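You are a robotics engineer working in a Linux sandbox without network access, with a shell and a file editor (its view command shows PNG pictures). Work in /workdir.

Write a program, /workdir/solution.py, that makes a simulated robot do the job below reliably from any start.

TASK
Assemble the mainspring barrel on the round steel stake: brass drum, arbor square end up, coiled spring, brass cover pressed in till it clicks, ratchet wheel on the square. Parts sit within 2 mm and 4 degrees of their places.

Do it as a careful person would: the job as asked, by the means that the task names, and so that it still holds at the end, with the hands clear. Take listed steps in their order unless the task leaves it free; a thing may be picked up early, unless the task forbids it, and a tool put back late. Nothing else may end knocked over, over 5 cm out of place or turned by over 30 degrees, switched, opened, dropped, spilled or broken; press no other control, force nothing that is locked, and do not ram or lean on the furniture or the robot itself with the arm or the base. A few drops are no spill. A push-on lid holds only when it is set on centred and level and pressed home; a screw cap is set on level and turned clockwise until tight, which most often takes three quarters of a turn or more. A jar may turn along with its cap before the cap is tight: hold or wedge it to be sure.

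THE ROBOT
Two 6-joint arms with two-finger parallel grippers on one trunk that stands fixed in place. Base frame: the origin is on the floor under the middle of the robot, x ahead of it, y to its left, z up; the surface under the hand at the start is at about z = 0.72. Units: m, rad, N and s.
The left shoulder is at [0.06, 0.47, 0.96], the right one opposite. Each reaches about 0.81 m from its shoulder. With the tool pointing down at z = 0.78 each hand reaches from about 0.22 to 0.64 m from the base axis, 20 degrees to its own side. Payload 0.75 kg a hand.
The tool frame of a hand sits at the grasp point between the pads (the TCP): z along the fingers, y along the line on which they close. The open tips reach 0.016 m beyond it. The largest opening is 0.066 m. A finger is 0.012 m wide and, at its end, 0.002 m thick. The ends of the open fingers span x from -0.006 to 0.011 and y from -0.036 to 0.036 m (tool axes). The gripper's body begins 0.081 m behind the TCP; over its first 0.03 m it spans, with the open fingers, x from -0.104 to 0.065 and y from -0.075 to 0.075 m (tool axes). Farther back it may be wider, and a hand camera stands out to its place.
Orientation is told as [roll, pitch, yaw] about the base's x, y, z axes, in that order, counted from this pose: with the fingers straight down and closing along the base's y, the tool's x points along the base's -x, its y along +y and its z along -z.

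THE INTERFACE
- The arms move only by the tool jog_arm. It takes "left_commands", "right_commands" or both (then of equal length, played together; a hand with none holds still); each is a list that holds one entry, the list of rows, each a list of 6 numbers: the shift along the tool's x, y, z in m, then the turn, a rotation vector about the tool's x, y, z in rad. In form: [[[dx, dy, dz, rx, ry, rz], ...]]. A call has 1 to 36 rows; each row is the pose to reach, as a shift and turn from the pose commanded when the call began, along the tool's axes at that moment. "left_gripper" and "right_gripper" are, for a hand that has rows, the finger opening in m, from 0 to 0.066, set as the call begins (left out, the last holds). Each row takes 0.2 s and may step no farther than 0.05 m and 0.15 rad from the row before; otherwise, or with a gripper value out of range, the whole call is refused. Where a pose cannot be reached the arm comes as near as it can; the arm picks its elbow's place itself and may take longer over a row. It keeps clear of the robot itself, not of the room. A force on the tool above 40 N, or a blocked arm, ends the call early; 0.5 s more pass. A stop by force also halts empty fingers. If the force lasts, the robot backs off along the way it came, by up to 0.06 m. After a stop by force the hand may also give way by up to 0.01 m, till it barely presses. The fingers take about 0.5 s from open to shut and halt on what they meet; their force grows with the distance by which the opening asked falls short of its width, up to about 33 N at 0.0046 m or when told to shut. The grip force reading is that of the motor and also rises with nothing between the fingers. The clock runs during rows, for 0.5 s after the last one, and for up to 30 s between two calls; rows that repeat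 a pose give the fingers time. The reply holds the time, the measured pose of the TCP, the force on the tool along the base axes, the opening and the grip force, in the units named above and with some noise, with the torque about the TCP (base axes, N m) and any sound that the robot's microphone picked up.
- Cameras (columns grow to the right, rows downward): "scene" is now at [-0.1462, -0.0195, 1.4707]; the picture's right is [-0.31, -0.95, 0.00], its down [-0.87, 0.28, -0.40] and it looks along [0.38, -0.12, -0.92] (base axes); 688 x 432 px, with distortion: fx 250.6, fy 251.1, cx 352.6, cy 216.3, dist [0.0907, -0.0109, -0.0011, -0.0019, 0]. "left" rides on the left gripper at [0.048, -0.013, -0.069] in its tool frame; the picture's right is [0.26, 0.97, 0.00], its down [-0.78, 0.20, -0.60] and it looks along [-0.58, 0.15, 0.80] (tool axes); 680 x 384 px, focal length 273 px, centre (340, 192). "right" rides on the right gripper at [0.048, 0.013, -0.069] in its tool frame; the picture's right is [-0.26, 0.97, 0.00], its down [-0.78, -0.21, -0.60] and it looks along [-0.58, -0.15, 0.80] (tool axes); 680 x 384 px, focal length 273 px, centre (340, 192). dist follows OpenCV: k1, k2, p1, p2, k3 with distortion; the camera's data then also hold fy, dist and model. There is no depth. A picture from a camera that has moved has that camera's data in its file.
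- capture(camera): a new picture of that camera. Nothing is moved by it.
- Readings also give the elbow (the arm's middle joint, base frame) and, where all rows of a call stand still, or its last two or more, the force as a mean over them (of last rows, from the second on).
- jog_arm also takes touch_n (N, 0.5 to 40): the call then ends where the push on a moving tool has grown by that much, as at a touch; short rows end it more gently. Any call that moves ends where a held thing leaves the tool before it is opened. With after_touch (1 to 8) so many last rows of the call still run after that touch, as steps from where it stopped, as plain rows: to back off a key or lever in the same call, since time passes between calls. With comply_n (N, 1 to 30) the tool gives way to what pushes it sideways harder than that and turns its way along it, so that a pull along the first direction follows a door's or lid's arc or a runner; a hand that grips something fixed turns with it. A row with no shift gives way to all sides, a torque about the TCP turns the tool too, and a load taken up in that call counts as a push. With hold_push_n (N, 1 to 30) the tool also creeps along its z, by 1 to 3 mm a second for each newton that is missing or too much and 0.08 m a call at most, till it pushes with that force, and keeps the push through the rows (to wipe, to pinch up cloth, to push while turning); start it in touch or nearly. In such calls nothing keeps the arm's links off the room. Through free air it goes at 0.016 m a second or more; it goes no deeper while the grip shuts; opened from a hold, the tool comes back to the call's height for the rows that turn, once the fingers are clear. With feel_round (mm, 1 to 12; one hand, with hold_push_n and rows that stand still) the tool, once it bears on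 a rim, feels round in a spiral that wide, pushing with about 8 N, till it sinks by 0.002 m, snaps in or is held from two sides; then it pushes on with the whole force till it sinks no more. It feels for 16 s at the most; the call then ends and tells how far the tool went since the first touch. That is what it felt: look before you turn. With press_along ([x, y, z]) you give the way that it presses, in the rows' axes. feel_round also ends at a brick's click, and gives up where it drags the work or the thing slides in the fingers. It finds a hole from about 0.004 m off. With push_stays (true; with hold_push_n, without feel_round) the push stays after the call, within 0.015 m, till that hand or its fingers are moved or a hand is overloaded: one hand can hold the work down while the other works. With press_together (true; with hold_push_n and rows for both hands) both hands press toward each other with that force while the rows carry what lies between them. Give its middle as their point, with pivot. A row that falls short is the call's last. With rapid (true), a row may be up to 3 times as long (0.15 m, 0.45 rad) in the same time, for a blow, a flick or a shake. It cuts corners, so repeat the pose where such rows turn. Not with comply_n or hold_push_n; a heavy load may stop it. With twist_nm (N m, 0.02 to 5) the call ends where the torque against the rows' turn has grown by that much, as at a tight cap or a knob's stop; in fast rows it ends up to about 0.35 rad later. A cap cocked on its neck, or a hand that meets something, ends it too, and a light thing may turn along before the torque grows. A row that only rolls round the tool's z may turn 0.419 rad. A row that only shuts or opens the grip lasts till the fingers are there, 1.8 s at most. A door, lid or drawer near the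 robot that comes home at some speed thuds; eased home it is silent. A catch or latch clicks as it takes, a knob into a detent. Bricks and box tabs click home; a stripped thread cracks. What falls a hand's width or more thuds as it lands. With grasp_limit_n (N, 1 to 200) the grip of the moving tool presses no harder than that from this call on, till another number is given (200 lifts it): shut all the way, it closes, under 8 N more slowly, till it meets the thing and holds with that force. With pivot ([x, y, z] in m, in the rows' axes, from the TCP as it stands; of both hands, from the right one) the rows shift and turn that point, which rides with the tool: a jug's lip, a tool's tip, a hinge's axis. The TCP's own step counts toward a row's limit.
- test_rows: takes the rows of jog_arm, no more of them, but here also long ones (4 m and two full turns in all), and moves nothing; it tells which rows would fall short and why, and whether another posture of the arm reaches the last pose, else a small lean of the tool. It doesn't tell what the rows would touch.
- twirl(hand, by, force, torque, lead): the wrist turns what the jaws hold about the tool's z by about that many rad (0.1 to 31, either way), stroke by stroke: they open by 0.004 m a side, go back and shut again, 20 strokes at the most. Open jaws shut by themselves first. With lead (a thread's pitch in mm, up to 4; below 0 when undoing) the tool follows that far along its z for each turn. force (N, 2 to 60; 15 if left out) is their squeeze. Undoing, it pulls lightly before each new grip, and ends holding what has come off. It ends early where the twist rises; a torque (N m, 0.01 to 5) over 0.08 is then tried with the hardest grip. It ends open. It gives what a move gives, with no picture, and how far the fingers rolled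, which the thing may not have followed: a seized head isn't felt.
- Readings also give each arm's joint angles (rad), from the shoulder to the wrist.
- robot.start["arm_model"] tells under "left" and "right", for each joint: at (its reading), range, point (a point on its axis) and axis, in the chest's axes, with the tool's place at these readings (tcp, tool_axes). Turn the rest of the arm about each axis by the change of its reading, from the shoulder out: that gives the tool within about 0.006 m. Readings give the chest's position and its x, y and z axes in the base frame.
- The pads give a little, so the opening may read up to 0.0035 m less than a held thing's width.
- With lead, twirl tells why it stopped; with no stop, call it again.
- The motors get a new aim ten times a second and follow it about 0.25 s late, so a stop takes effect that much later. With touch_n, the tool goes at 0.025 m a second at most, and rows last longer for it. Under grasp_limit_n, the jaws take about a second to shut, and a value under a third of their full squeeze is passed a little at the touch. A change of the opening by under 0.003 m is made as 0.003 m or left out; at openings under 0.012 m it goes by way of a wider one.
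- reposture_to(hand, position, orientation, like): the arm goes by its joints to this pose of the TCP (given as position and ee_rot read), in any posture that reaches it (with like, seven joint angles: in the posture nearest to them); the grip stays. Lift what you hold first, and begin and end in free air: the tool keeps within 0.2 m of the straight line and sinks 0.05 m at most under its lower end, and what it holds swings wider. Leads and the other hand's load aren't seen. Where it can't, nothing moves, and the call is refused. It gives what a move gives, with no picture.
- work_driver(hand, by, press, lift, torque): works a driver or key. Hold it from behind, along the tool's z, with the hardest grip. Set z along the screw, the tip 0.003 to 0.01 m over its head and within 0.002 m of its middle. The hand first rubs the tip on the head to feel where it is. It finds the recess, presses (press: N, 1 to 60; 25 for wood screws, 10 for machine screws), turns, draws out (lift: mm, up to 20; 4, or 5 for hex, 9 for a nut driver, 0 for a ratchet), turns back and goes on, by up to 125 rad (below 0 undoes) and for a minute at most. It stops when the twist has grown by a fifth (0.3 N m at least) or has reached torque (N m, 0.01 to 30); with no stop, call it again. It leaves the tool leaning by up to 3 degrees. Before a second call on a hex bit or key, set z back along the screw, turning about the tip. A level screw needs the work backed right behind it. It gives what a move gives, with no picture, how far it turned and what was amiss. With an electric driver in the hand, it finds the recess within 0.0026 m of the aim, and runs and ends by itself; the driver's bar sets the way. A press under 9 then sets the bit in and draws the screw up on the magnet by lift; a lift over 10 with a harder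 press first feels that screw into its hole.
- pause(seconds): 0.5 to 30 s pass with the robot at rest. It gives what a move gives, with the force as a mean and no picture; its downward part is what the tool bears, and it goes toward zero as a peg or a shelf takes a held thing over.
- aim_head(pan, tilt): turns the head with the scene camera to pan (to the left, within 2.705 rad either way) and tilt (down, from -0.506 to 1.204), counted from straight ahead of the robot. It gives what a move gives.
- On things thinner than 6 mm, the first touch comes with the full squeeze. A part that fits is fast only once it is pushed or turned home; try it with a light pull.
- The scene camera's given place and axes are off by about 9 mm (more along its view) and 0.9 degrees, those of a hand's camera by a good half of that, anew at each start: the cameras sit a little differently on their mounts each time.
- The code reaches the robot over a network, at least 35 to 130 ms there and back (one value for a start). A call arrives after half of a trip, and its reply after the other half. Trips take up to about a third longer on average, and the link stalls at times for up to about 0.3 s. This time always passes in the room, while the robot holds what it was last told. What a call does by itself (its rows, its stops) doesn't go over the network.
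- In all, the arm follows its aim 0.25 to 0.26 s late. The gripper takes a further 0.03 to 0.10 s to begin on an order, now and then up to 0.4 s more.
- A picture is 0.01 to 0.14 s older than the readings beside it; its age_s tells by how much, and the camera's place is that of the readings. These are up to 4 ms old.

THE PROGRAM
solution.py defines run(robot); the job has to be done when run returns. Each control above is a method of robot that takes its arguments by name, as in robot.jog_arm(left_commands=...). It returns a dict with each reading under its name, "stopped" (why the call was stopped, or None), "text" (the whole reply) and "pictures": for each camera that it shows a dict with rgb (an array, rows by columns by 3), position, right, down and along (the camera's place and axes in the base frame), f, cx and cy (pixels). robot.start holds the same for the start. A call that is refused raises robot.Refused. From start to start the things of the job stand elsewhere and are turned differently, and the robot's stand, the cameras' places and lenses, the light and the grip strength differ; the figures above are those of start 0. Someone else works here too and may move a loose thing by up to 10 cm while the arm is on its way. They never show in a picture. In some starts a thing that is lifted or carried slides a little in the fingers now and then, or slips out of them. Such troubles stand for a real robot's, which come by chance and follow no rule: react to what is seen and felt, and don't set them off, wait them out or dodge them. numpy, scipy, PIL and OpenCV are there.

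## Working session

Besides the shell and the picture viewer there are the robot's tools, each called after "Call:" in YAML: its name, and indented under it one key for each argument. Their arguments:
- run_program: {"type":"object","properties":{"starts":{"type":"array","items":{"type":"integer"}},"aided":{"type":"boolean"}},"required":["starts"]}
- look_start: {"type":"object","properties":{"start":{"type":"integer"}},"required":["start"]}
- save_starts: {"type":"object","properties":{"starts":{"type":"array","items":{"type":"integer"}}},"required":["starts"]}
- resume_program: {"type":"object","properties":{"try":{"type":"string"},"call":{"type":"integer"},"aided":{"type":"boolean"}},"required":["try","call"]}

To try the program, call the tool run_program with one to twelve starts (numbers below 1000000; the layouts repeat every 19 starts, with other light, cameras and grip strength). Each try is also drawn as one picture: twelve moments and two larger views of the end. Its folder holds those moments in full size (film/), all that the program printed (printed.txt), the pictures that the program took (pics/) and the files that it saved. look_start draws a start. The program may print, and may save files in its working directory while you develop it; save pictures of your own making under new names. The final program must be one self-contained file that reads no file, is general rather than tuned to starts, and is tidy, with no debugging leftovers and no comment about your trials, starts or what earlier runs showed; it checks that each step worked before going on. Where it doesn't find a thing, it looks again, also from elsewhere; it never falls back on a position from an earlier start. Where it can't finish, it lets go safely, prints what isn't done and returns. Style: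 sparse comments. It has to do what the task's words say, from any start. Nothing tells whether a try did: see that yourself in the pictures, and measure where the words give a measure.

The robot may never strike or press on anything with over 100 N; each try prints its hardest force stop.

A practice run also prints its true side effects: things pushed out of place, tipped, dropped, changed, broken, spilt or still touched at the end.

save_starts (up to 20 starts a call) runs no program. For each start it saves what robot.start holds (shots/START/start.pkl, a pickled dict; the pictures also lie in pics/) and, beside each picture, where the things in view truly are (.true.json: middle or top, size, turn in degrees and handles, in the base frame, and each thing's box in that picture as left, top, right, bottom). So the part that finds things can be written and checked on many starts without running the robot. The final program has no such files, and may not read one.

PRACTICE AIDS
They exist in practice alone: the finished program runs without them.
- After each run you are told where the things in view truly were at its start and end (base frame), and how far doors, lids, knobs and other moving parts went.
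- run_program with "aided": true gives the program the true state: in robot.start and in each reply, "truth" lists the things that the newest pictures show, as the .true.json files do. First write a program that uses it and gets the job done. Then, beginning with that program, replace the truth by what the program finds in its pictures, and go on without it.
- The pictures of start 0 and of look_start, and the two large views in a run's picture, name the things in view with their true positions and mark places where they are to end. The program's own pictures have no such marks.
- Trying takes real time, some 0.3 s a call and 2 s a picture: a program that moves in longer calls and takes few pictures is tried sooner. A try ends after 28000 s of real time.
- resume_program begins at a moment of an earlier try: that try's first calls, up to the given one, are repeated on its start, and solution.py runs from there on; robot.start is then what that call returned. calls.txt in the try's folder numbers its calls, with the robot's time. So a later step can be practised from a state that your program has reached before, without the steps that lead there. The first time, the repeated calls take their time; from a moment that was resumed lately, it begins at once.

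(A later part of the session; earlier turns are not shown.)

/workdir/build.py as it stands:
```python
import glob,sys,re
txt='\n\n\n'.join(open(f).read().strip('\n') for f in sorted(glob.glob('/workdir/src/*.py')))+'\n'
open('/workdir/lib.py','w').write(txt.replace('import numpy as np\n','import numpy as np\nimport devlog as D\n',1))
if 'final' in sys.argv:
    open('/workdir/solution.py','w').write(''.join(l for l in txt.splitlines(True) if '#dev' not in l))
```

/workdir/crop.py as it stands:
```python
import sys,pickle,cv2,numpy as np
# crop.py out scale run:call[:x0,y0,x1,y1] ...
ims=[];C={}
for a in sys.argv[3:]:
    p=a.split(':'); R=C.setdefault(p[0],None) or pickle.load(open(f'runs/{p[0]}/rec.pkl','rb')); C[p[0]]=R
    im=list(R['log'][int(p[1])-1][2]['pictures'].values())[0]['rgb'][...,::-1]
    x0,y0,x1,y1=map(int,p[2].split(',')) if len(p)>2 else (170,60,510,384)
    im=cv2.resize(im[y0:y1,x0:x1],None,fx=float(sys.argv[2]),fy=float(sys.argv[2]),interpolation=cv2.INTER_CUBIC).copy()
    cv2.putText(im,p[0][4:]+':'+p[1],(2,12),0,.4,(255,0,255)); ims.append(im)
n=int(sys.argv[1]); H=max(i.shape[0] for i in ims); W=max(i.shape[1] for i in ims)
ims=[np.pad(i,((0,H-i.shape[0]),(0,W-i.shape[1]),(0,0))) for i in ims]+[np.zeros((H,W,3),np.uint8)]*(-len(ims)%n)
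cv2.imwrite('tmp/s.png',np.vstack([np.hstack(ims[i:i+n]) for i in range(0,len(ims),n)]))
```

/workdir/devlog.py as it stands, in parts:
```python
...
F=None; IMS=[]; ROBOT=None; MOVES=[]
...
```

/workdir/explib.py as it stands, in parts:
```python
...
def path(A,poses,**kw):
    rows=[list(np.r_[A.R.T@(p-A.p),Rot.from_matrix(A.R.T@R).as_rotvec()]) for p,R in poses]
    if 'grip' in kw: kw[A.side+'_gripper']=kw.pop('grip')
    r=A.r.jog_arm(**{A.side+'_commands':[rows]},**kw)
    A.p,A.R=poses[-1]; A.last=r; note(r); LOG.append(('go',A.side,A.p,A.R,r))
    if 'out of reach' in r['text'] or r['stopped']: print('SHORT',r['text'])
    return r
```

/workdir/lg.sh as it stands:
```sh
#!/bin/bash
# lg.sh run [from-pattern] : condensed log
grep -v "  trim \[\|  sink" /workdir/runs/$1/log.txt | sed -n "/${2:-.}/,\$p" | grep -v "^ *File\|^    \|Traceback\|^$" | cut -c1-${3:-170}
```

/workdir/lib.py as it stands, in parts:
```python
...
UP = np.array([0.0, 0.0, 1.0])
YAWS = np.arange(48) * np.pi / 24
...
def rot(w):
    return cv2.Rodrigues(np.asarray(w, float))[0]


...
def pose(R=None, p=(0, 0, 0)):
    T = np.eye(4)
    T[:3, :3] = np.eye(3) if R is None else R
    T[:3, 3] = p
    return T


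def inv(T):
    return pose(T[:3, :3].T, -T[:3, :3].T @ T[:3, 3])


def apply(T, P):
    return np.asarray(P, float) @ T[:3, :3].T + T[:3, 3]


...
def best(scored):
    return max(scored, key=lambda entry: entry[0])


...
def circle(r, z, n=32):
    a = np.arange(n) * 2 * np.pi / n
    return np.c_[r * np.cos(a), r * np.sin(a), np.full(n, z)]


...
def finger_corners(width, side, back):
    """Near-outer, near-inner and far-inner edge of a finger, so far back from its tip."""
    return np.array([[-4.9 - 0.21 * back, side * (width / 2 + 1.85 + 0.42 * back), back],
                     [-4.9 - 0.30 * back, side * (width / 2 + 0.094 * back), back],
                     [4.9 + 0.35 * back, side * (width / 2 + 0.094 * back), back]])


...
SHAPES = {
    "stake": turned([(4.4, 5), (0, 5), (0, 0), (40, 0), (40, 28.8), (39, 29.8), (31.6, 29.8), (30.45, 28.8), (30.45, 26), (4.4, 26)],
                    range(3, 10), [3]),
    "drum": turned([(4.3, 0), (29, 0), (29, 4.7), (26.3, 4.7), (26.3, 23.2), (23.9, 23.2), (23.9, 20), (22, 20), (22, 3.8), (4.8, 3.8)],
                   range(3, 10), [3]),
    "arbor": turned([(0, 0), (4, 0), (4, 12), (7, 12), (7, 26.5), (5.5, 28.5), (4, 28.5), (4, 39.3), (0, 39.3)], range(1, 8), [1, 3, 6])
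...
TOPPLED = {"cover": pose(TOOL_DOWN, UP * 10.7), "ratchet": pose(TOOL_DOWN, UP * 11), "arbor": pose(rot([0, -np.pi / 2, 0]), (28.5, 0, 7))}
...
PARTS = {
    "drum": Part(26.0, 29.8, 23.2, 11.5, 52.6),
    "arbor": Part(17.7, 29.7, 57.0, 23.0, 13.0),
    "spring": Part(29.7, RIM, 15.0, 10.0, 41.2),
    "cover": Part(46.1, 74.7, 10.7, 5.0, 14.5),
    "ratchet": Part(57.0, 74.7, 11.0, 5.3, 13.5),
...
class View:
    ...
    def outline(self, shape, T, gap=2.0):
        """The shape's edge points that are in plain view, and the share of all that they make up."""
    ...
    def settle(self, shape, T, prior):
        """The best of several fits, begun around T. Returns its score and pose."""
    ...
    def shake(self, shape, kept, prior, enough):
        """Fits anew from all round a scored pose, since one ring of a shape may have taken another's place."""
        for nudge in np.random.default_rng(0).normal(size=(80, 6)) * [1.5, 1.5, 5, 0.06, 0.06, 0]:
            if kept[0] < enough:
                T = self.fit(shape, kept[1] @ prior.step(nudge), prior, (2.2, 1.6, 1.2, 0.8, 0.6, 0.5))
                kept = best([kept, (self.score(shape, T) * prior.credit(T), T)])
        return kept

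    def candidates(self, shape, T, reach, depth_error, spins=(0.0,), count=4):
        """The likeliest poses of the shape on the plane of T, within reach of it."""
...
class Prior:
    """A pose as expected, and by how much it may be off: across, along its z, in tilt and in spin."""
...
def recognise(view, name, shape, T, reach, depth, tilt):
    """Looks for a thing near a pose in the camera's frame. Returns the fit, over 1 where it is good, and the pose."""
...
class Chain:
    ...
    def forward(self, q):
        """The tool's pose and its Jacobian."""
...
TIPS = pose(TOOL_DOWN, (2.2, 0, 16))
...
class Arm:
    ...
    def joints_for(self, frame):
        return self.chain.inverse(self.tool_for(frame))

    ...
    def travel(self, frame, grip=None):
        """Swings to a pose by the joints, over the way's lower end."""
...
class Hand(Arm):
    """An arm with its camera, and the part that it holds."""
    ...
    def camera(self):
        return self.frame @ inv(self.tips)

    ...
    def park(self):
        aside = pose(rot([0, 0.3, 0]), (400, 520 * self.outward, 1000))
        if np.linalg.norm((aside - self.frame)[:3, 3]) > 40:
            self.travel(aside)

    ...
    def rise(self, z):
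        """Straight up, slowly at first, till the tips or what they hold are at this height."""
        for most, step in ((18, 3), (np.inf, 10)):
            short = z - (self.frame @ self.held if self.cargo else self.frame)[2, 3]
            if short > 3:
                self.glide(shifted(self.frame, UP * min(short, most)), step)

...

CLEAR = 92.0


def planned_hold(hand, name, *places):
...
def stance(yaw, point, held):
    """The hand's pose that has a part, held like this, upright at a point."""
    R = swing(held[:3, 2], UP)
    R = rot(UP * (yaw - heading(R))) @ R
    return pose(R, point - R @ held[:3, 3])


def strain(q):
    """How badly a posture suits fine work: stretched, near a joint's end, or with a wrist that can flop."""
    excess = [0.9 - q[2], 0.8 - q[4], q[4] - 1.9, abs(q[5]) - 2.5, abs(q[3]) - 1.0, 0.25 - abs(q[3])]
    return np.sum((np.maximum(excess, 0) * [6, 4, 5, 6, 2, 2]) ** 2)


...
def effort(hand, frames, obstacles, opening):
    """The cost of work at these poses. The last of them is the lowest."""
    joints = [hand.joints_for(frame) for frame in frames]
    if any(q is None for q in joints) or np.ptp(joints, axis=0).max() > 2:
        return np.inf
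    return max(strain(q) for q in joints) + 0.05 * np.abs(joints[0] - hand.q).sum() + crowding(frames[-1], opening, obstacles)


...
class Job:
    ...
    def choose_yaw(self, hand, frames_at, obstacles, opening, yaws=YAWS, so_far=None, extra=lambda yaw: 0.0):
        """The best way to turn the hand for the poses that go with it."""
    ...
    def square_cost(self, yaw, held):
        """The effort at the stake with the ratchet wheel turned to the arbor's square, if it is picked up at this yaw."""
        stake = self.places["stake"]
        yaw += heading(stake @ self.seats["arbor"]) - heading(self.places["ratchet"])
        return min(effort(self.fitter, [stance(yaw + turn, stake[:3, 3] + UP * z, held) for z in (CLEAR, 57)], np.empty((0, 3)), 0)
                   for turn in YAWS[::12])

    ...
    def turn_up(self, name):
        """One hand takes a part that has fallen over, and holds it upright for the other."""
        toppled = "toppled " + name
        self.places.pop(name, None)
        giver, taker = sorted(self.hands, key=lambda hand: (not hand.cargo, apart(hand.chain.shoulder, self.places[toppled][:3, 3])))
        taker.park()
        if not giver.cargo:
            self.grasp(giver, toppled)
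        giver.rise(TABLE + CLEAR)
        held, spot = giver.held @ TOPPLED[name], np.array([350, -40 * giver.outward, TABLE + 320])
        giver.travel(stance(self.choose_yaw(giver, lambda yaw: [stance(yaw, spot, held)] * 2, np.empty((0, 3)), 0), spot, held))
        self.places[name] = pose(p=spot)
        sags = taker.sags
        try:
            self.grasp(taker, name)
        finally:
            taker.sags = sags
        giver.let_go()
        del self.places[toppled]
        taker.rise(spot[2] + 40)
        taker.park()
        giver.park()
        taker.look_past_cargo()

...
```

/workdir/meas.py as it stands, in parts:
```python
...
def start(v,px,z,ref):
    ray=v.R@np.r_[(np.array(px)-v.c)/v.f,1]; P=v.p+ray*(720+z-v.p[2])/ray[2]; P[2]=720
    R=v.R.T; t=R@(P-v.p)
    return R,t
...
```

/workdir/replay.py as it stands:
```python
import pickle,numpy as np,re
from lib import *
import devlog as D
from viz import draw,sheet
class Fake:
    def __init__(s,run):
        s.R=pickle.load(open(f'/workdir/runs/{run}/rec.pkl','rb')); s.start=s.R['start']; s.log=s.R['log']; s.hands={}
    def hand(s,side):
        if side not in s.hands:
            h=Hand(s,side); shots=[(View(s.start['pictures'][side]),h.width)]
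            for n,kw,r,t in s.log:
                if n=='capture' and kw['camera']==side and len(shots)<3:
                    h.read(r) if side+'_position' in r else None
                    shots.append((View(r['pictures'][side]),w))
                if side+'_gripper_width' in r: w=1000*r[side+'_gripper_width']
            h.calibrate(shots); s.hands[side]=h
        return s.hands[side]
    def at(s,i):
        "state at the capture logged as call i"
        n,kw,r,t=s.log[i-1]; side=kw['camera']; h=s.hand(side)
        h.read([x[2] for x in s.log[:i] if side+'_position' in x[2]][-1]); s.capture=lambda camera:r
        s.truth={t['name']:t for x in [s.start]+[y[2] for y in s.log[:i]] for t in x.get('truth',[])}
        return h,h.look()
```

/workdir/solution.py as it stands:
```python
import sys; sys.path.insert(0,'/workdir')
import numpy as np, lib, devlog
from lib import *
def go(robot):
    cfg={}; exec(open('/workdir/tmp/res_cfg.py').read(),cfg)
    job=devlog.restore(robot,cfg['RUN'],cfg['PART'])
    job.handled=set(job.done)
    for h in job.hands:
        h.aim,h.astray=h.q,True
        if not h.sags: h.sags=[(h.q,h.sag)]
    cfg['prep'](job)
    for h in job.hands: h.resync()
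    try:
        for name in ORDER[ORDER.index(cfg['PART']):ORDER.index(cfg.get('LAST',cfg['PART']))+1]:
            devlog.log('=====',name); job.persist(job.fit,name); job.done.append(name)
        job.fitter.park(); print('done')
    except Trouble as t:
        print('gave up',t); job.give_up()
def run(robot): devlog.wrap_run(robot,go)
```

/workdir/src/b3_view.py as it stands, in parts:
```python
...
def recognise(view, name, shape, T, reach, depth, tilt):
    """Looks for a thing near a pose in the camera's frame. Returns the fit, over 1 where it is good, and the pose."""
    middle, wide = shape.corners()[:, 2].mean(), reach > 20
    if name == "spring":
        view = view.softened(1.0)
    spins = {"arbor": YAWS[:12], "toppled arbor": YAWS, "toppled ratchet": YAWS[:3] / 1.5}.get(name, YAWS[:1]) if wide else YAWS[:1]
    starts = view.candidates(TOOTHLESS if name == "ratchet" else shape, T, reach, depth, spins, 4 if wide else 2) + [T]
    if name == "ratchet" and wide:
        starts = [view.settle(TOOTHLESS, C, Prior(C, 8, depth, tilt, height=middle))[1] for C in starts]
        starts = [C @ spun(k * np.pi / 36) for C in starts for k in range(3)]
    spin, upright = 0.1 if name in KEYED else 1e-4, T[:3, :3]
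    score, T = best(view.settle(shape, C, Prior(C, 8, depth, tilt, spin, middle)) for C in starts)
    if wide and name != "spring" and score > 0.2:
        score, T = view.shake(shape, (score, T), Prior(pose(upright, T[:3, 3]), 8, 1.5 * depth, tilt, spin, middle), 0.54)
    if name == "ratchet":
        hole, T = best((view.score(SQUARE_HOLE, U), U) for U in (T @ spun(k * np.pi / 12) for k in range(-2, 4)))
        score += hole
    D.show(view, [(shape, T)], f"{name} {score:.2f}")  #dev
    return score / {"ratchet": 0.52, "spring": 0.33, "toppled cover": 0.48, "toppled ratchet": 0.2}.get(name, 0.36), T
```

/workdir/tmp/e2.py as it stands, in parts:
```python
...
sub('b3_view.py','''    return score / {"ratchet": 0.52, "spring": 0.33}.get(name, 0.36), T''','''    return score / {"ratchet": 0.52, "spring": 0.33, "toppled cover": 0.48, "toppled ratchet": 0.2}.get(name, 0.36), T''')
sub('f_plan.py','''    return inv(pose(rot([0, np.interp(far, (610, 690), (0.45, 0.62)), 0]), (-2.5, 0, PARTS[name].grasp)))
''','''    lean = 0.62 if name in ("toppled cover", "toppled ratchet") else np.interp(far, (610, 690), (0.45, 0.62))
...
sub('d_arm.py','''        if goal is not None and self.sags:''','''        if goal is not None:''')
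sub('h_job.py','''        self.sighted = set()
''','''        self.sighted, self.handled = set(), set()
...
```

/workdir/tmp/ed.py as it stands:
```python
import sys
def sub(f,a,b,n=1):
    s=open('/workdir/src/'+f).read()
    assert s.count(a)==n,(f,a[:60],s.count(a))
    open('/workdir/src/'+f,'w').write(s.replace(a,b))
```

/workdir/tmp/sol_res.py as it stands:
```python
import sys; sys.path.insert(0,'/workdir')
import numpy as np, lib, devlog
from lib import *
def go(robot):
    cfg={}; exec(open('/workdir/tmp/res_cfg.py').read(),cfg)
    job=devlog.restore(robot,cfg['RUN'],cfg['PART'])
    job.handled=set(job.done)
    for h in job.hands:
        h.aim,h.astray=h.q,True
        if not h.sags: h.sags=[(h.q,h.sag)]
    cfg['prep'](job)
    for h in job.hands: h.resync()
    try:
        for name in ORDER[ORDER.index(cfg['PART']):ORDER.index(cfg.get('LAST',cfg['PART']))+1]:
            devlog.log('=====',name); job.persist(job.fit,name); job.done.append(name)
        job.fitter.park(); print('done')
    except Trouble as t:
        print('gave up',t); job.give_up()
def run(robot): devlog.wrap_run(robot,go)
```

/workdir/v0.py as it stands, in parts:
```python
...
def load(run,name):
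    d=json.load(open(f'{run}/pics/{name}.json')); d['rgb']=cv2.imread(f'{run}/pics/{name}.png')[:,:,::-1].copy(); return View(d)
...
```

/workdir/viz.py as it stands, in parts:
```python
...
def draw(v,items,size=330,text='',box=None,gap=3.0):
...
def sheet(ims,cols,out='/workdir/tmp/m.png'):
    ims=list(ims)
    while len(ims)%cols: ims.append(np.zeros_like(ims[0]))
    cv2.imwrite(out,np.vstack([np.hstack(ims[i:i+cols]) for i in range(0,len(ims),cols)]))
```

```bash
cd /workdir && sed -n 1,75p runs/029_start90/log.txt | cut -c1-140 | grep -v "  trim"
```

```text
  3 ===== ratchet
  4 yaw left 2.62 cost 0.98 [1.0 1.1 1.0 -0.4 0.6 -2.4]
  6 refind ratchet 0.08 False d [-21.0 -36.1 -2.9] sag [1.0 0.7 -3.1] at [458.0 -74.1 717.1]
  6 refind toppled ratchet 1.78 False d [-19.5 -31.9 3.5] sag [1.0 0.7 -3.1] at [459.5 -69.9 723.5]
  6 TROUBLE Trouble('the ratchet lies another way up')
  9 yaw right 5.11 cost 0.23 [0.6 1.0 1.2 0.7 0.9 1.3]
 11 refind ratchet 0.04 False d [0.3 5.8 -11.5] sag [-1.5 1.6 -0.8] at [459.7 -64.1 712.0]
 11 refind toppled ratchet 1.97 False d [1.7 4.0 0.5] sag [-1.5 1.6 -0.8] at [461.2 -65.9 724.0]
 12 yaw right 5.11 cost -1.00 [0.6 1.0 1.2 0.7 0.9 1.3]
 14 refind toppled ratchet 2.80 False d [-1.1 -1.9 -3.5] sag [-1.5 1.6 -0.8] at [460.1 -67.9 720.5]
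 16 refind toppled ratchet 2.97 False d [-0.5 -0.3 -0.3] sag [-1.5 1.6 -0.8] at [459.6 -68.2 720.2]
 17   sink [0.4 -0.5 12.1] lag [2.4 5.5 4.9 -10.7 2.8 9.2]
 18   sink [0.8 0.3 9.5] lag [3.0 2.2 6.6 -6.6 -1.6 4.0]
 19   sink [-0.2 -0.7 6.4] lag [2.7 1.6 6.6 -13.1 7.0 10.5]
 20   sink [2.9 1.1 5.9] lag [1.1 -1.6 7.1 -0.8 -2.9 -2.3]
 21   sink [2.9 1.0 5.9] lag [-4.6 -2.2 7.7 9.5 -8.0 -4.8]
 22   sink [2.8 1.0 5.9] lag [-4.8 -1.2 6.2 8.6 -5.7 -9.2]
 22 grasp miss [0.1 3.0 -0.1]
 24 gripped 31.40 [-3.5 0.7 2.5] 33.00
 27 yaw right 5.24 cost 9.60 [0.9 1.1 1.0 2.5 1.9 -2.2]
 30 yaw left 1.18 cost 3.31 [0.8 0.4 1.1 0.5 1.5 2.0]
 32 refind ratchet 2.05 False d [2.4 -2.3 -3.6] sag [-0.6 2.2 -4.0] at [352.4 37.7 1036.4]
 33 yaw left 3.01 cost 2.37 [1.1 0.4 1.1 -0.4 1.4 -2.1]
 36 refind ratchet 2.44 False d [-0.7 0.5 3.2] sag [0.2 -0.4 -3.5] at [351.7 38.2 1039.5]
 37 yaw left 3.01 cost 1.07 [1.1 0.4 1.2 -0.4 1.4 -2.0]
 39 refind ratchet 2.40 False d [-0.2 -0.4 0.3] sag [0.4 -0.6 -3.4] at [351.4 37.8 1039.8]
 41 refind ratchet 2.41 False d [0.0 0.1 -0.3] sag [0.4 -0.5 -3.4] at [351.5 37.9 1039.5]
 42   sink [-0.1 0.5 10.6] lag [1.6 -0.4 13.6 -0.0 -4.9 2.0]
 43   sink [-0.3 -0.3 7.4] lag [-2.5 3.2 12.4 2.5 -4.1 3.1]
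 44   sink [-0.7 -0.9 5.3] lag [-0.2 2.2 9.4 4.9 -3.8 3.3]
 45   sink [-0.7 -0.8 4.9] lag [5.0 -3.3 9.4 -2.3 -7.5 1.6]
 46   sink [-0.9 -0.5 4.6] lag [5.0 -2.4 7.2 -1.9 -3.9 -4.5]
 47   sink [-0.8 -0.5 4.2] lag [4.9 -2.8 6.0 -1.6 -5.0 -2.0]
 47 grasp miss [0.7 0.6 -1.8]
 49 gripped 13.70 [1.8 -1.4 3.7] 32.40
 50 opened 0.00
 57 held ratchet 2.56 [1.5 -1.1 8.8] tilt [-23.7 -0.7] spin -146.75 w 13.60
 57 TROUBLE Misfit('the ratchet has slid to the very tips of the fingers')
 57 spot [440.0 180.0 720.0]
 58 yaw left 0.00 cost -0.61 [0.6 1.0 1.0 0.2 1.5 0.6]
 61   sink [-0.6 0.2 55.7] lag [2.9 6.0 -0.3 -1.4 0.1 0.3]
 62   sink [-0.6 0.3 50.4] lag [2.7 9.4 2.5 -1.5 -0.2 1.3]
 63   sink [-1.4 1.0 45.8] lag [2.1 10.6 2.1 -1.3 8.8 1.3]
 64   sink [0.0 0.8 42.1] lag [2.0 8.0 1.9 -3.2 5.0 8.0]
 65   sink [-0.1 0.8 38.0] lag [1.7 8.7 1.9 -2.9 4.7 9.3]
 66   sink [-0.0 0.8 36.4] lag [2.0 3.1 3.8 -3.9 7.5 8.9]
 67   sink [1.5 -0.3 35.7] lag [0.9 -1.6 3.2 -0.7 8.3 6.5]
 68   sink [1.5 -0.5 35.7] lag [-4.2 -1.4 0.7 1.1 10.9 4.0]
 69   sink [1.6 -0.6 35.6] lag [-3.4 -3.8 2.0 -0.4 6.8 3.0]
 71 opened -0.00
 74 yaw left 0.13 cost 0.39 [0.5 1.1 1.0 0.3 1.5 0.6]
 76 refind ratchet 1.97 False d [2.3 -0.2 -4.2] sag [-2.2 0.6 -4.9] at [443.9 179.2 716.5]
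 77 yaw left 0.13 cost -0.76 [0.5 1.1 1.0 0.3 1.5 0.7]
 79 refind ratchet 2.72 False d [-0.2 0.2 3.0] sag [-2.2 0.7 -4.8] at [443.7 179.4 719.4]
 81 refind ratchet 2.55 False d [-0.2 0.2 -0.3] sag [-2.3 0.7 -4.9] at [443.5 179.6 719.1]
 82   sink [-1.2 0.1 9.6] lag [-1.3 12.9 1.8 -2.9 12.6 -1.1]
 83   sink [-0.7 -0.1 6.1] lag [2.9 5.5 7.5 -2.1 0.4 -1.4]
 84   sink [-0.2 -0.3 5.8] lag [2.8 2.8 7.0 -1.9 10.8 0.3]
 85   sink [1.1 -1.3 5.4] lag [0.8 2.4 4.4 3.6 8.4 2.2]
 86   sink [1.1 -1.2 5.3] lag [-3.1 -0.4 5.3 7.9 5.3 0.5]
 86 grasp miss [0.9 -1.3 -0.7]
 88 gripped 13.40 [1.9 0.6 5.0] 33.50
 91 held ratchet 2.23 [1.6 -0.9 5.2] tilt [-27.1 -0.8] spin -152.61 w 13.40
 92 yaw left 1.94 cost 0.76 [0.7 0.9 1.1 0.4 0.8 2.5]
 94 held ratchet 2.28 [1.5 -0.7 6.2] tilt [-27.0 -0.6] spin -153.84 w 13.40
 94 refind stake 1.43 False d [-1.3 1.3 -3.4] sag [-0.9 2.6 -4.3] at [520.4 48.3 717.8]
 94   seat drum 2.19 [0.3 0.5 26.3] tilt [-0.0 0.0] spin -37.09 (array([521.,  49., 757.]), 0, -170.0)
 94   seat arbor 1.67 [0.8 -0.3 17.8] tilt [-1.5 1.3] spin -44.29 (array([521.,  49., 766.]), 0, -135.0)
 94   seat cover 2.27 [-0.1 -0.0 46.0] tilt [0.0 -0.0] spin 90.77 (array([521.,  49., 772.]), 0, 53.0)
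 94   seat spring 0.00 [0.0 0.0 29.7] tilt [0.0 0.0] spin -0.16 (array([521.,  49., 757.]), 0, 10.0)
 96 held ratchet 2.51 [1.6 -0.7 6.2] tilt [-26.9 -0.6] spin -153.92 w 13.40
 96 refind stake 1.60 False d [-0.0 0.4 -0.2] sag [-0.8 2.6 -4.2] at [520.3 48.5 717.5]
```

```bash
cd /workdir && cat > tmp/t5.py <<'E'
import sys,pickle; sys.path.insert(0,'/workdir')
from lib import *
np.set_printoptions(precision=2,suppress=True,linewidth=200)
class R: start=pickle.load(open('shots/0/start.pkl','rb'))
g,t=Hand(R,'left'),Hand(R,'right')
P=np.vstack([np.array(np.meshgrid(np.linspace(-65,104,7),np.linspace(-75,75,7),[97,127,160])).reshape(3,-1).T]+[finger_corners(66,s,b) for s in (-1,1) for b in (0,20,40,60)])
def cloud(f): return apply(f,P)
spot=np.array([350,-40,1040.])
aside=g.joints_for(pose(rot([0,0.3,0]),(400,520,1000)))
for nm,lean,x in (('cover',0.62,-2.5),('arbor',0.45,23.5)):
    held=inv(pose(rot([0,lean,0]),(x,0,2.5)))@TOPPLED[nm]
    o=sorted((strain(q),y,q) for y in YAWS for q in [g.joints_for(stance(y,spot,held))] if q is not None)
    for c,y,q in o[:4]:
        res=[]
        for ty in YAWS[::2]:
            h=inv(pose(rot([0,0.45,0]),(-2.5,0,PARTS[nm].grasp)))
            if effort(t,[stance(ty,spot+UP*z,h) for z in (65,0)],np.empty((0,3)),20)>3: continue
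            C=np.vstack([cloud(stance(ty,spot+UP*70,h)),circle(23,0,8)+spot+UP*70])
            C0=cloud(stance(ty,spot,h))[:147]
            d=min(np.linalg.norm(cloud(g.chain.forward(q+(aside-q)*s)[0]@TIPS)[:,None]-C,axis=2).min() for s in np.linspace(0,1,30))
            res.append((round(d),round(np.linalg.norm(cloud(stance(y,spot,held))[:147,None]-C0,axis=2).min())))
        zs=[(g.chain.forward(q+(aside-q)*s)[0]@TIPS)[2,3] for s in np.linspace(0,1,8)]
        print(nm,round(y,2),q,np.round(zs),res)
E
python3 tmp/t5.py
```

```text
cover 3.27 [ 1.26  1.14  0.99 -2.49  1.92  2.04] [1048. 1057. 1049. 1029. 1007.  990.  986. 1000.] [(33, 58), (33, 58), (33, 58), (33, 63), (33, 88), (33, 111)]
cover 0.92 [ 0.84  1.13  1.01  2.49  1.92 -2.06] [1048. 1055. 1045. 1023.  999.  982.  981. 1000.] [(54, 144), (53, 152), (53, 161), (54, 161), (54, 152), (54, 144)]
cover 3.14 [ 1.26  1.08  1.12 -2.52  1.91  2.18] [1048. 1059. 1051. 1031. 1008.  990.  985. 1000.] [(35, 58), (35, 58), (35, 57), (35, 74), (35, 100), (35, 120)]
cover 1.05 [ 0.85  1.07  1.13  2.52  1.91 -2.2 ] [1048. 1057. 1047. 1025. 1000.  982.  980. 1000.] [(52, 137), (52, 149), (52, 156), (52, 165), (52, 156), (52, 149)]
arbor 0.26 [ 1.38  1.05  0.9  -1.97  1.79 -1.26] [1045. 1036. 1022. 1006.  992.  985.  987. 1000.] [(21, 49), (21, 45), (21, 46), (21, 56), (21, 74)]
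arbor 3.93 [0.73 1.04 0.92 1.97 1.78 1.24] [1045. 1034. 1017. 1000.  985.  979.  983. 1000.] [(61, 131), (61, 139), (61, 131), (61, 123), (61, 111)]
arbor 0.13 [ 1.38  0.94  1.1  -2.    1.73 -1.11] [1045. 1037. 1022. 1005.  991.  983.  985. 1000.] [(21, 47), (21, 44), (21, 49), (21, 64), (21, 85)]
arbor 4.06 [0.73 0.94 1.12 2.   1.72 1.1 ] [1045. 1035. 1018.  999.  984.  977.  981. 1000.] [(61, 127), (61, 135), (61, 135), (61, 127), (61, 117)]
```

```bash
cd /workdir && cat > tmp/e3.py <<'E'
import sys; sys.path.insert(0,'tmp')
from ed import sub
sub('h_job.py','''        giver.travel(stance(self.choose_yaw(giver, lambda yaw: [stance(yaw, spot, held)] * 2, np.empty((0, 3)), 0), spot, held))
''','''        yaw = self.choose_yaw(giver, lambda y: [stance(y, spot, held)] * 2, NOTHING, 0, extra=lambda y: -3 * stance(y, spot, held)[0, 2])
        giver.travel(stance(yaw, spot, held))
''')
sub('h_job.py','''        taker.rise(spot[2] + 40)
        taker.park()
''','''        taker.rise(spot[2] + 80)
''')
sub('h_job.py','np.empty((0, 3)), 0)\n                   for turn','NOTHING, 0)\n                   for turn')
sub('f_plan.py','CLEAR = 92.0\n','CLEAR = 92.0\nNOTHING = np.empty((0, 3))\n')
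E
python3 tmp/e3.py; python3 build.py; cat > tmp/res_cfg.py <<'E'
from lib import *
RUN,PART='027_start96','arbor'
def prep(job):
    job.handled.add('arbor'); job.places['block']=pose(rot([0,0,np.radians(-87)]),(456.7,238,720.7)); job.places['arbor']=pose(p=(400,120,720))
E
python3 -c "import solution"; tail -3 runs/027_start96/calls.txt
```

```text
133 227.1 s jog_arm
134 228.4 s jog_arm
135 234.2 s jog_arm
```

Call:
resume_program:
  try: "027_start96"
  call: 134
  aided: true

```text
start 96: the program ran to its end; ended at 262 s after 18 calls; force stops 0; side effects: none; picture: runs/030_start96/film.png
truly, at the start (base frame, m): toothed barrel drum middle [0.397, 0.131, 0.731], turned 168.0 degrees; barrel arbor middle [0.456, 0.241, 0.758], turned -87.0 degrees; coiled mainspring middle [0.334, -0.146, 0.727], turned -38.0 degrees; ratchet wheel middle [0.33, -0.043, 0.726], turned -90.0 degrees; barrel cover middle [0.494, -0.094, 0.725], turned 62.0 degrees; arbor block middle [0.456, 0.241, 0.731], turned -87.0 degrees; round steel stake middle [0.42, 0.0, 0.735], turned -90.0 degrees; solder reel middle [0.545, 0.105, 0.732], turned 90.0 degrees; steel parts tray middle [0.56, 0.225, 0.729], turned 92.0 degrees; socket switch middle [0.578, -0.016, 0.751], turned to -12.0 degrees (shut -12.0, open 12.0); soldering iron rest middle [0.67, 0.13, 0.736], turned 90.0 degrees
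truly, at the end (base frame, m): toothed barrel drum middle [0.421, -0.001, 0.757], turned 131.0 degrees; barrel arbor middle [0.427, 0.122, 0.727], turned -80.0 degrees; coiled mainspring middle [0.334, -0.146, 0.727], turned -38.0 degrees; ratchet wheel middle [0.33, -0.043, 0.726], turned -90.0 degrees; barrel cover middle [0.494, -0.094, 0.725], turned 62.0 degrees; tub lid middle [0.538, -0.725, 0.756], turned 90.0 degrees; black screw tub middle [0.538, -0.725, 0.739], turned 90.0 degrees; arbor block middle [0.456, 0.241, 0.731], turned -87.0 degrees; steel parts tray middle [0.56, 0.225, 0.729], turned 92.0 degrees
truly, parts that move: socket switch turns from -12 (shut) to 12 (open) degrees: -12 at the start, -12 to -12 on the way, -12 at the end; lighter button slides from 0 (shut) to 4 (open) mm: -0 at the start, -0 to -0 on the way, -0 at the end
trouble: the arbor lies another way up
trouble: the toppled arbor was not found
EXC KeyError('toppled arbor')
```

```bash
cd /workdir && cut -c1-160 runs/030_start96/log.txt | tail -32; cp runs/030_start96/fits.png tmp/f.png; python3 -c "
import cv2; i=cv2.imread('tmp/f.png'); cv2.imwrite('tmp/f.png',cv2.resize(i,None,fx=0.7,fy=0.7,interpolation=cv2.INTER_AREA))"
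```

```text
  3 ===== arbor
  4 yaw left 0.39 cost 0.01 [0.6 0.9 1.3 0.4 1.2 0.9]
  6 refind arbor 0.43 True d [12.6 -2.3 -28.1] sag [-0.2 -2.3 -2.0] at [412.6 117.7 691.9]
  6 refind toppled arbor 1.13 False d [34.7 7.3 -5.3] sag [-0.2 -2.3 -2.0] at [434.7 127.3 714.7]
  6 TROUBLE Trouble('the arbor lies another way up')
  7 yaw left 3.40 cost 1.08 [1.0 0.8 1.6 -0.8 0.7 -1.3]
 10 refind arbor 0.44 False d [-3.3 -11.5 -2.2] sag [0.7 -1.2 -1.6] at [431.4 115.8 712.5]
 10 refind toppled arbor 1.25 False d [-6.9 -8.4 0.7] sag [0.7 -1.2 -1.6] at [427.8 119.0 715.4]
 11 yaw left 3.40 cost -0.12 [1.0 0.8 1.6 -0.7 0.7 -1.3]
 13 refind toppled arbor 0.98 False d [-0.5 -0.4 4.0] sag [0.7 -1.2 -1.6] at [427.3 118.5 719.4]
 13 TROUBLE Lost('the toppled arbor was not found')
 18 EXC Traceback (most recent call last):
  File "/workdir/devlog.py", line 27, in wrap_run
    try: go(ROBOT)
         ~~^^^^^^^
  File "solution.py", line 15, in go
    devlog.log('=====',name); job.persist(job.fit,name); job.done.append(name)
                              ~~~~~~~~~~~^^^^^^^^^^^^^^
  File "/workdir/lib.py", line 1432, in persist
    self.recover(trouble)
    ~~~~~~~~~~~~^^^^^^^^^
  File "/workdir/lib.py", line 1422, in recover
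    self.survey([trouble.name])
    ~~~~~~~~~~~^^^^^^^^^^^^^^^^
  File "/workdir/lib.py", line 1036, in survey
    spot = table.find(look, [(p - self.survey_error, r) for p, r in self.doubted[name] + others])
                                                                    ~~~~~~~~~~~~^^^^^^
KeyError: 'toppled arbor'

 18 real 25.65
```

View /workdir/tmp/f.png

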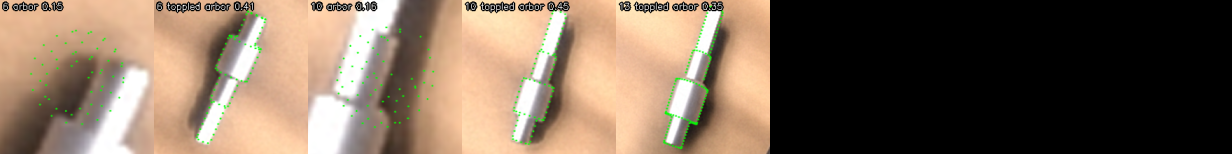

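```bash
cd /workdir && cat > tmp/t6.py <<'E'
import sys,time; sys.path.insert(0,'/workdir')
from replay import *
R=pickle.load(open('runs/030_start96/rec.pkl','rb')); F=Fake('027_start96'); F.hand('left'); F.log=R['log']
ims=[]
for c in (6,10,13):
    h,v=F.at(c); t=time.time(); n='toppled arbor'
    fit,T=recognise(v,n,SHAPES[n],inv(h.camera)@pose(p=(427,122,720)),45,10,0.002)
    print(c,round(fit,2),(apply(h.camera,T[:3,3])).round(1),round(T[2,3]),round(time.time()-t,1),len(v.outline(SHAPES[n],T)[0]))
    ims.append(draw(v,[(SHAPES[n],T)],420,f'{c} {fit:.2f}',gap=2))
sheet(ims,3)
E
python3 tmp/t6.py
```

```text
6 1.15 [429.9 128.6 712.9] 218 2.0 128
10 1.14 [429.7 120.1 717.3] 207 2.0 135
13 1.01 [427.2 119.3 720.8] 123 2.5 229
```

View /workdir/tmp/m.png

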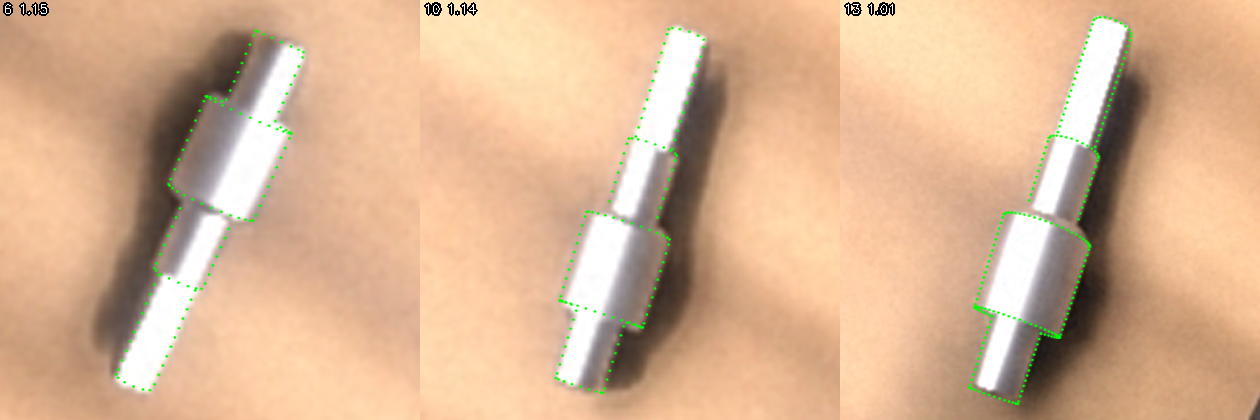

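```bash
cd /workdir && sed -i 's/"toppled ratchet": 0.2}/"toppled ratchet": 0.2, "toppled arbor": 0.25}/' src/b3_view.py && sed -i 's/    job.handled=set(job.done)/    job.handled=set(job.done); job.doubted={n:[] for n in LOOKS}/' tmp/sol_res.py && cp tmp/sol_res.py solution.py && python3 build.py && python3 -c "import solution"
```

```text
(no output)
```

Call:
resume_program:
  try: "027_start96"
  call: 134
  aided: true

```text
start 96: the program ran to its end; ended at 624 s after 133 calls; force stops 0; side effects: none; picture: runs/031_start96/film.png
truly, at the start (base frame, m): toothed barrel drum middle [0.397, 0.131, 0.731], turned 168.0 degrees; barrel arbor middle [0.456, 0.241, 0.758], turned -87.0 degrees; coiled mainspring middle [0.334, -0.146, 0.727], turned -38.0 degrees; ratchet wheel middle [0.33, -0.043, 0.726], turned -90.0 degrees; barrel cover middle [0.494, -0.094, 0.725], turned 62.0 degrees; arbor block middle [0.456, 0.241, 0.731], turned -87.0 degrees; round steel stake middle [0.42, 0.0, 0.735], turned -90.0 degrees; solder reel middle [0.545, 0.105, 0.732], turned 90.0 degrees; steel parts tray middle [0.56, 0.225, 0.729], turned 92.0 degrees; socket switch middle [0.578, -0.016, 0.751], turned to -12.0 degrees (shut -12.0, open 12.0); soldering iron rest middle [0.67, 0.13, 0.736], turned 90.0 degrees
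truly, at the end (base frame, m): 
truly, parts that move: socket switch turns from -12 (shut) to 12 (open) degrees: -12 at the start, -12 to -12 on the way, -12 at the end
trouble: the arbor lies another way up
trouble: the arbor was not found
trouble: the arbor was not found
trouble: the arbor was not found
trouble: the arbor was not found
trouble: the arbor was not found
trouble: the arbor was not found
trouble: the arbor was not found
gave up the arbor was not found
```

```bash
cd /workdir && ./lg.sh 031_start96 . 150 | head -70
```

```text
  3 ===== arbor
  4 yaw left 0.39 cost 0.01 [0.6 0.9 1.3 0.4 1.2 0.9]
  6 refind arbor 0.48 False d [13.3 -1.3 -24.2] sag [-0.2 -2.3 -2.0] at [413.3 118.7 695.8]
  6 refind toppled arbor 1.60 False d [34.8 7.5 -8.9] sag [-0.2 -2.3 -2.0] at [434.8 127.5 711.1]
  6 TROUBLE Trouble('the arbor lies another way up')
  7 yaw left 3.40 cost 1.11 [1.0 0.8 1.6 -0.8 0.7 -1.3]
 10 refind arbor 0.44 False d [-11.8 -13.1 -20.2] sag [0.7 -1.2 -1.6] at [423.0 114.4 690.9]
 10 refind toppled arbor 1.80 False d [-7.0 -8.4 4.8] sag [0.7 -1.2 -1.6] at [427.7 119.1 715.9]
 11 yaw left 3.40 cost -0.13 [1.0 0.8 1.6 -0.7 0.7 -1.3]
 13 refind toppled arbor 1.41 False d [-0.5 -0.6 3.5] sag [0.7 -1.2 -1.6] at [427.2 118.5 719.4]
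 15 refind toppled arbor 1.49 False d [-0.1 0.4 1.7] sag [0.7 -1.2 -1.6] at [427.2 118.9 721.1]
 22 grasp miss [-1.0 0.6 -0.4]
 24 gripped 6.50 [22.7 3.0 2.1] 33.10
 27 yaw left 3.67 cost 3.06 [0.7 1.0 0.9 2.0 1.8 1.4]
 30 yaw right 4.84 cost 1.50 [0.8 0.3 1.1 0.3 1.4 2.3]
 32 refind arbor 1.03 False d [3.6 -21.5 -16.0] sag [5.4 6.6 2.6] at [353.6 -61.5 1024.0]
 33 yaw right 4.84 cost 1.60 [0.8 0.4 1.0 0.3 1.6 2.3]
 35 refind arbor 0.90 False d [5.1 -6.7 -16.6] sag [5.4 6.6 2.6] at [358.7 -68.2 1007.4]
 35 TROUBLE Lost('the arbor was not found')
 39 survey arbor [459.9 233.1 730.0] 0.24 (array([378., 519., 998.]), 104, 44.0)
 40 yaw left 3.67 cost 4.08 [0.7 1.1 0.9 2.0 1.8 1.4]
 42 yaw right 4.71 cost 1.84 [0.9 0.3 1.2 0.3 1.3 2.4]
 44 refind arbor 1.03 False d [3.1 -23.4 -16.2] sag [4.5 6.8 2.2] at [353.1 -63.4 1023.8]
 45 yaw right 4.71 cost 0.98 [0.8 0.4 1.1 0.3 1.5 2.4]
 47 refind arbor 0.89 False d [6.2 -8.8 -16.9] sag [4.5 6.8 2.2] at [359.4 -72.2 1007.0]
 47 TROUBLE Lost('the arbor was not found')
 51 survey arbor [459.9 233.2 730.0] 0.24 (array([378., 519., 996.]), 109, 39.0)
 52 yaw left 3.67 cost 2.48 [0.7 1.1 0.9 2.0 1.8 1.4]
 54 yaw right 4.84 cost 4.40 [0.8 0.3 1.1 0.3 1.4 2.3]
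 56 refind arbor 1.01 False d [1.7 -6.9 4.0] sag [4.7 -0.4 2.3] at [351.7 -46.9 1044.0]
 57 yaw right 4.84 cost 4.40 [0.8 0.4 1.1 0.4 1.5 2.3]
 59 refind arbor 0.85 False d [-2.0 0.5 2.7] sag [4.7 -0.4 2.3] at [349.7 -46.4 1046.7]
 59 TROUBLE Lost('the arbor was not found')
 63 survey arbor [455.9 229.7 730.0] 0.22 (array([379., 519., 993.]), 115, 31.0)
 64 yaw left 3.67 cost 4.72 [0.7 1.1 0.9 2.0 1.8 1.4]
 66 yaw right 4.84 cost 2.37 [0.8 0.3 1.1 0.3 1.4 2.3]
 68 refind arbor 0.89 False d [-5.2 -8.1 5.5] sag [0.0 0.0 0.0] at [344.8 -48.1 1045.5]
 68 refind arbor 0.89 True d [-5.2 -8.1 5.5] sag [0.0 0.0 0.0] at [344.8 -48.1 1045.5]
 68 TROUBLE Lost('the arbor was not found')
 72 survey arbor [459.9 233.1 730.0] 0.26 (array([380., 519., 990.]), 119, 28.0)
 73 yaw left 4.06 cost 6.47 [0.8 0.8 1.4 2.2 1.6 1.0]
 75 yaw right 4.71 cost 3.85 [0.9 0.3 1.2 0.3 1.3 2.4]
 77 refind arbor 0.97 False d [-3.9 -15.7 0.8] sag [0.0 0.0 0.0] at [346.1 -55.7 1040.8]
 77 refind arbor 0.96 True d [-3.9 -15.6 0.8] sag [0.0 0.0 0.0] at [346.1 -55.6 1040.8]
 77 TROUBLE Lost('the arbor was not found')
 81 survey arbor [459.9 233.1 730.0] 0.26 (array([382., 518., 989.]), 125, 24.0)
 82 yaw left 3.80 cost 2.86 [0.7 1.0 1.1 2.0 1.8 1.3]
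 84 yaw right 3.67 cost 6.19 [1.1 0.3 1.2 -0.2 1.3 -2.6]
 87 refind arbor 1.03 False d [-3.7 -33.7 -21.9] sag [-4.9 6.5 -2.4] at [346.3 -73.7 1018.1]
 88 yaw right 5.50 cost 3.22 [0.8 0.4 1.1 0.3 1.6 1.6]
 91 refind arbor 0.98 False d [-5.9 -15.9 -4.9] sag [0.0 0.0 0.0] at [340.4 -89.7 1013.2]
 91 refind arbor 0.98 False d [-5.9 -15.9 -4.9] sag [0.0 0.0 0.0] at [340.4 -89.7 1013.2]
 91 TROUBLE Lost('the arbor was not found')
 95 survey arbor [455.9 229.7 730.0] 0.23 (array([382., 519., 987.]), 128, 23.0)
 96 yaw left 3.67 cost 5.45 [0.7 1.1 0.9 2.0 1.8 1.4]
 98 yaw right 4.97 cost 3.46 [0.8 0.4 1.1 0.4 1.5 2.1]
100 refind arbor 0.74 False d [-10.5 -18.0 -10.6] sag [0.0 0.0 0.0] at [339.5 -58.0 1029.4]
100 refind arbor 0.74 True d [-10.5 -18.0 -10.6] sag [0.0 0.0 0.0] at [339.5 -58.0 1029.4]
100 TROUBLE Lost('the arbor was not found')
104 survey arbor [459.9 233.2 730.0] 0.23 (array([385., 518., 986.]), 130, 22.0)
105 yaw left 4.19 cost 8.46 [0.8 0.8 1.5 2.2 1.6 0.9]
107 yaw right 4.71 cost 4.16 [0.9 0.3 1.2 0.3 1.3 2.4]
109 refind arbor 0.78 False d [-3.8 -20.0 -15.7] sag [0.0 0.0 0.0] at [346.2 -60.0 1024.3]
109 refind arbor 0.68 True d [150.0 7.4 -27.8] sag [0.0 0.0 0.0] at [500.0 -32.6 1012.2]
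109 spot [427.2 118.9 721.1]
110 yaw left 0.52 cost 0.32 [0.5 1.1 1.0 0.4 1.4 1.0]
129 opened -0.20
133 real 369.63
```

```bash
cd /workdir && python3 - <<'E'
import pickle,numpy as np
L=pickle.load(open('runs/031_start96/rec.pkl','rb'))['log']
for i,(n,kw,r,t) in enumerate(L[:70]):
    for x in r.get('truth',[]):
        if x['name']=='barrel arbor': print(i+1,kw.get('camera'),x['centre'],x['tilt'],x['yaw'])
E
python3 crop.py 3 1.5 031_start96:32:220,80,460,280 031_start96:35:220,80,460,280 031_start96:56:220,80,460,280
```

```text
1 None [0.427, 0.122, 0.727] 90 -80.0
2 None [0.427, 0.122, 0.727] 90 -80.0
3 None [0.427, 0.122, 0.727] 90 -80.0
4 None [0.427, 0.122, 0.727] 90 -80.0
5 None [0.427, 0.122, 0.727] 90 -80.0
6 left [0.427, 0.122, 0.727] 90 -80.0
7 None [0.427, 0.122, 0.727] 90 -80.0
8 None [0.427, 0.122, 0.727] 90 -80.0
9 None [0.427, 0.122, 0.727] 90 -80.0
10 left [0.427, 0.122, 0.727] 90 -80.0
11 None [0.427, 0.122, 0.727] 90 -80.0
12 None [0.427, 0.122, 0.727] 90 -80.0
13 left [0.427, 0.122, 0.727] 90 -80.0
14 None [0.427, 0.122, 0.727] 90 -80.0
15 left [0.427, 0.122, 0.727] 90 -80.0
16 None [0.427, 0.122, 0.727] 90 -80.0
17 None [0.427, 0.122, 0.727] 90 -80.0
18 None [0.427, 0.122, 0.727] 90 -80.0
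19 None [0.427, 0.122, 0.727] 90 -80.0
20 None [0.427, 0.122, 0.727] 90 -80.0
21 None [0.427, 0.122, 0.727] 90 -80.0
22 None [0.427, 0.122, 0.727] 90 -80.0
23 None [0.427, 0.122, 0.727] 90 -80.0
24 None [0.428, 0.122, 0.727] 90 -74.0
25 None [0.427, 0.123, 0.745] 90 -74.0
26 None [0.427, 0.122, 0.817] 90 -75.0
27 None [0.427, 0.122, 0.818] 90 -75.0
28 None [0.265, -0.051, 0.945] 45 -142.0
29 None [0.357, -0.037, 1.073] 6 -153.0
30 None [0.357, -0.037, 1.073] 6 -153.0
31 None [0.357, -0.036, 1.074] 5 -153.0
32 right [0.357, -0.036, 1.074] 5 -153.0
33 None [0.357, -0.036, 1.073] 5 -153.0
34 None [0.357, -0.036, 1.073] 5 -153.0
35 right [0.357, -0.036, 1.073] 5 -153.0
36 None [0.379, 0.519, 0.998] 104 44.0
37 None [0.378, 0.519, 0.998] 104 44.0
38 None [0.378, 0.519, 0.998] 104 44.0
39 scene [0.378, 0.519, 0.998] 104 44.0
40 None [0.378, 0.519, 0.998] 104 44.0
41 None [0.351, -0.039, 1.074] 10 -155.0
42 None [0.351, -0.039, 1.074] 10 -155.0
43 None [0.351, -0.039, 1.074] 9 -155.0
44 right [0.351, -0.039, 1.074] 9 -155.0
45 None [0.351, -0.039, 1.074] 9 -155.0
46 None [0.351, -0.04, 1.074] 9 -155.0
47 right [0.351, -0.04, 1.074] 9 -155.0
48 None [0.379, 0.519, 0.996] 108 39.0
49 None [0.378, 0.519, 0.996] 109 39.0
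50 None [0.378, 0.519, 0.996] 109 39.0
51 scene [0.378, 0.519, 0.996] 109 39.0
52 None [0.378, 0.519, 0.996] 109 39.0
53 None [0.35, -0.04, 1.072] 9 -155.0
54 None [0.35, -0.04, 1.072] 9 -155.0
55 None [0.35, -0.04, 1.072] 9 -155.0
56 right [0.35, -0.04, 1.072] 9 -155.0
57 None [0.35, -0.04, 1.072] 9 -155.0
58 None [0.35, -0.04, 1.072] 9 -155.0
59 right [0.35, -0.04, 1.072] 9 -155.0
60 None [0.381, 0.519, 0.993] 115 31.0
63 scene [0.379, 0.519, 0.993] 115 31.0
64 None [0.379, 0.519, 0.993] 115 31.0
65 None [0.348, -0.042, 1.072] 19 -156.0
66 None [0.348, -0.042, 1.072] 19 -156.0
67 None [0.348, -0.042, 1.072] 19 -156.0
68 right [0.348, -0.042, 1.072] 19 -156.0
69 None [0.38, 0.519, 0.99] 119 28.0
```

View /workdir/tmp/s.png

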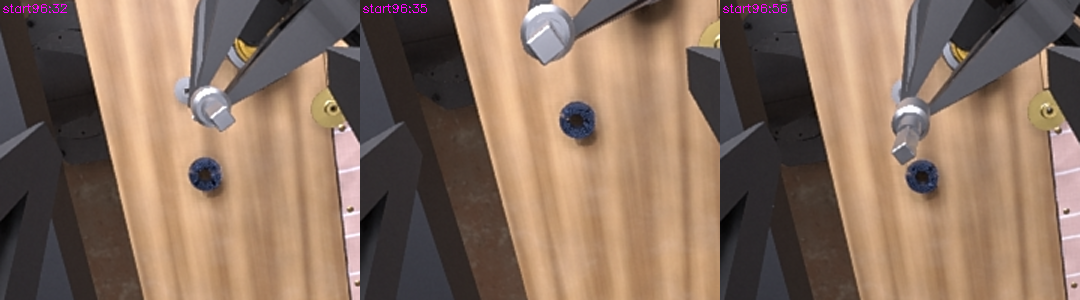

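```bash
cd /workdir && cat > tmp/t7.py <<'E'
import sys,time; sys.path.insert(0,'/workdir')
from replay import *
R=pickle.load(open('runs/031_start96/rec.pkl','rb')); F=Fake('027_start96'); F.hand('right'); F.log=R['log']
ims=[]; S=SHAPES['arbor']
for c,p in ((32,(357,-36,1045)),(35,(357,-36,1045)),(56,(350,-40,1043)),(59,(350,-40,1043))):
    h,v=F.at(c); o=[]
    for dz in (-24,-12,0,12):
        P=inv(h.camera)@pose(p=np.add(p,UP*dz))
        st=v.candidates(S,P,25,1,YAWS[:12],3)
        sc,T=best(v.settle(S,C,Prior(C,8,1,0.1,0.1,30)) for C in st)
        sc,T=v.shake(S,(sc,T),Prior(pose(P[:3,:3],T[:3,3]),8,1,0.1,0.1,30),0.9)
        o.append((sc,T)); W=h.camera@T
        print(c,dz,round(sc,2),W[:3,3].round(),np.degrees(W[:2,2]).round(1),round(T[2,3]))
    ims.append(draw(v,[(S,o[2][1])],300,f'{c} {o[2][0]:.2f}',gap=1.5))
sheet(ims,4)
E
python3 tmp/t7.py
```

```text
32 -24 0.35 [ 349.  -48. 1022.] [4.7 6.6] 200
32 -12 0.37 [ 343.  -76. 1032.] [ 8.6 11.8] 196
32 0 0.31 [ 345.  -72. 1045.] [7.4 9.5] 183
32 12 0.35 [ 352.  -42. 1056.] [ 4.8 -0.8] 166
35 -24 0.29 [ 352.  -77. 1021.] [6.8 7.8] 168
35 -12 0.35 [ 347.  -43. 1034.] [ 8.4 -2.9] 146
35 0 0.37 [ 350.  -41. 1044.] [ 7.5 -4.5] 136
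35 12 0.43 [ 350.  -41. 1054.] [ 9.6 -4.1] 127
56 -24 0.34 [ 346.  -76. 1020.] [1.3 7.7] 209
56 -12 0.36 [ 346.  -74. 1030.] [2.5 8.2] 198
56 0 0.37 [ 344.  -47. 1043.] [ 4.4 -0.4] 181
56 12 0.4 [ 347.  -42. 1054.] [ 0.  -9.5] 169
59 -24 0.38 [ 352.  -77. 1019.] [4.3 7.6] 191
59 -12 0.31 [ 353.  -76. 1031.] [4.9 9.2] 179
59 0 0.26 [ 355.  -74. 1043.] [ 5.4 14.4] 166
59 12 0.46 [ 347.  -42. 1052.] [  0.2 -10.8] 153
```

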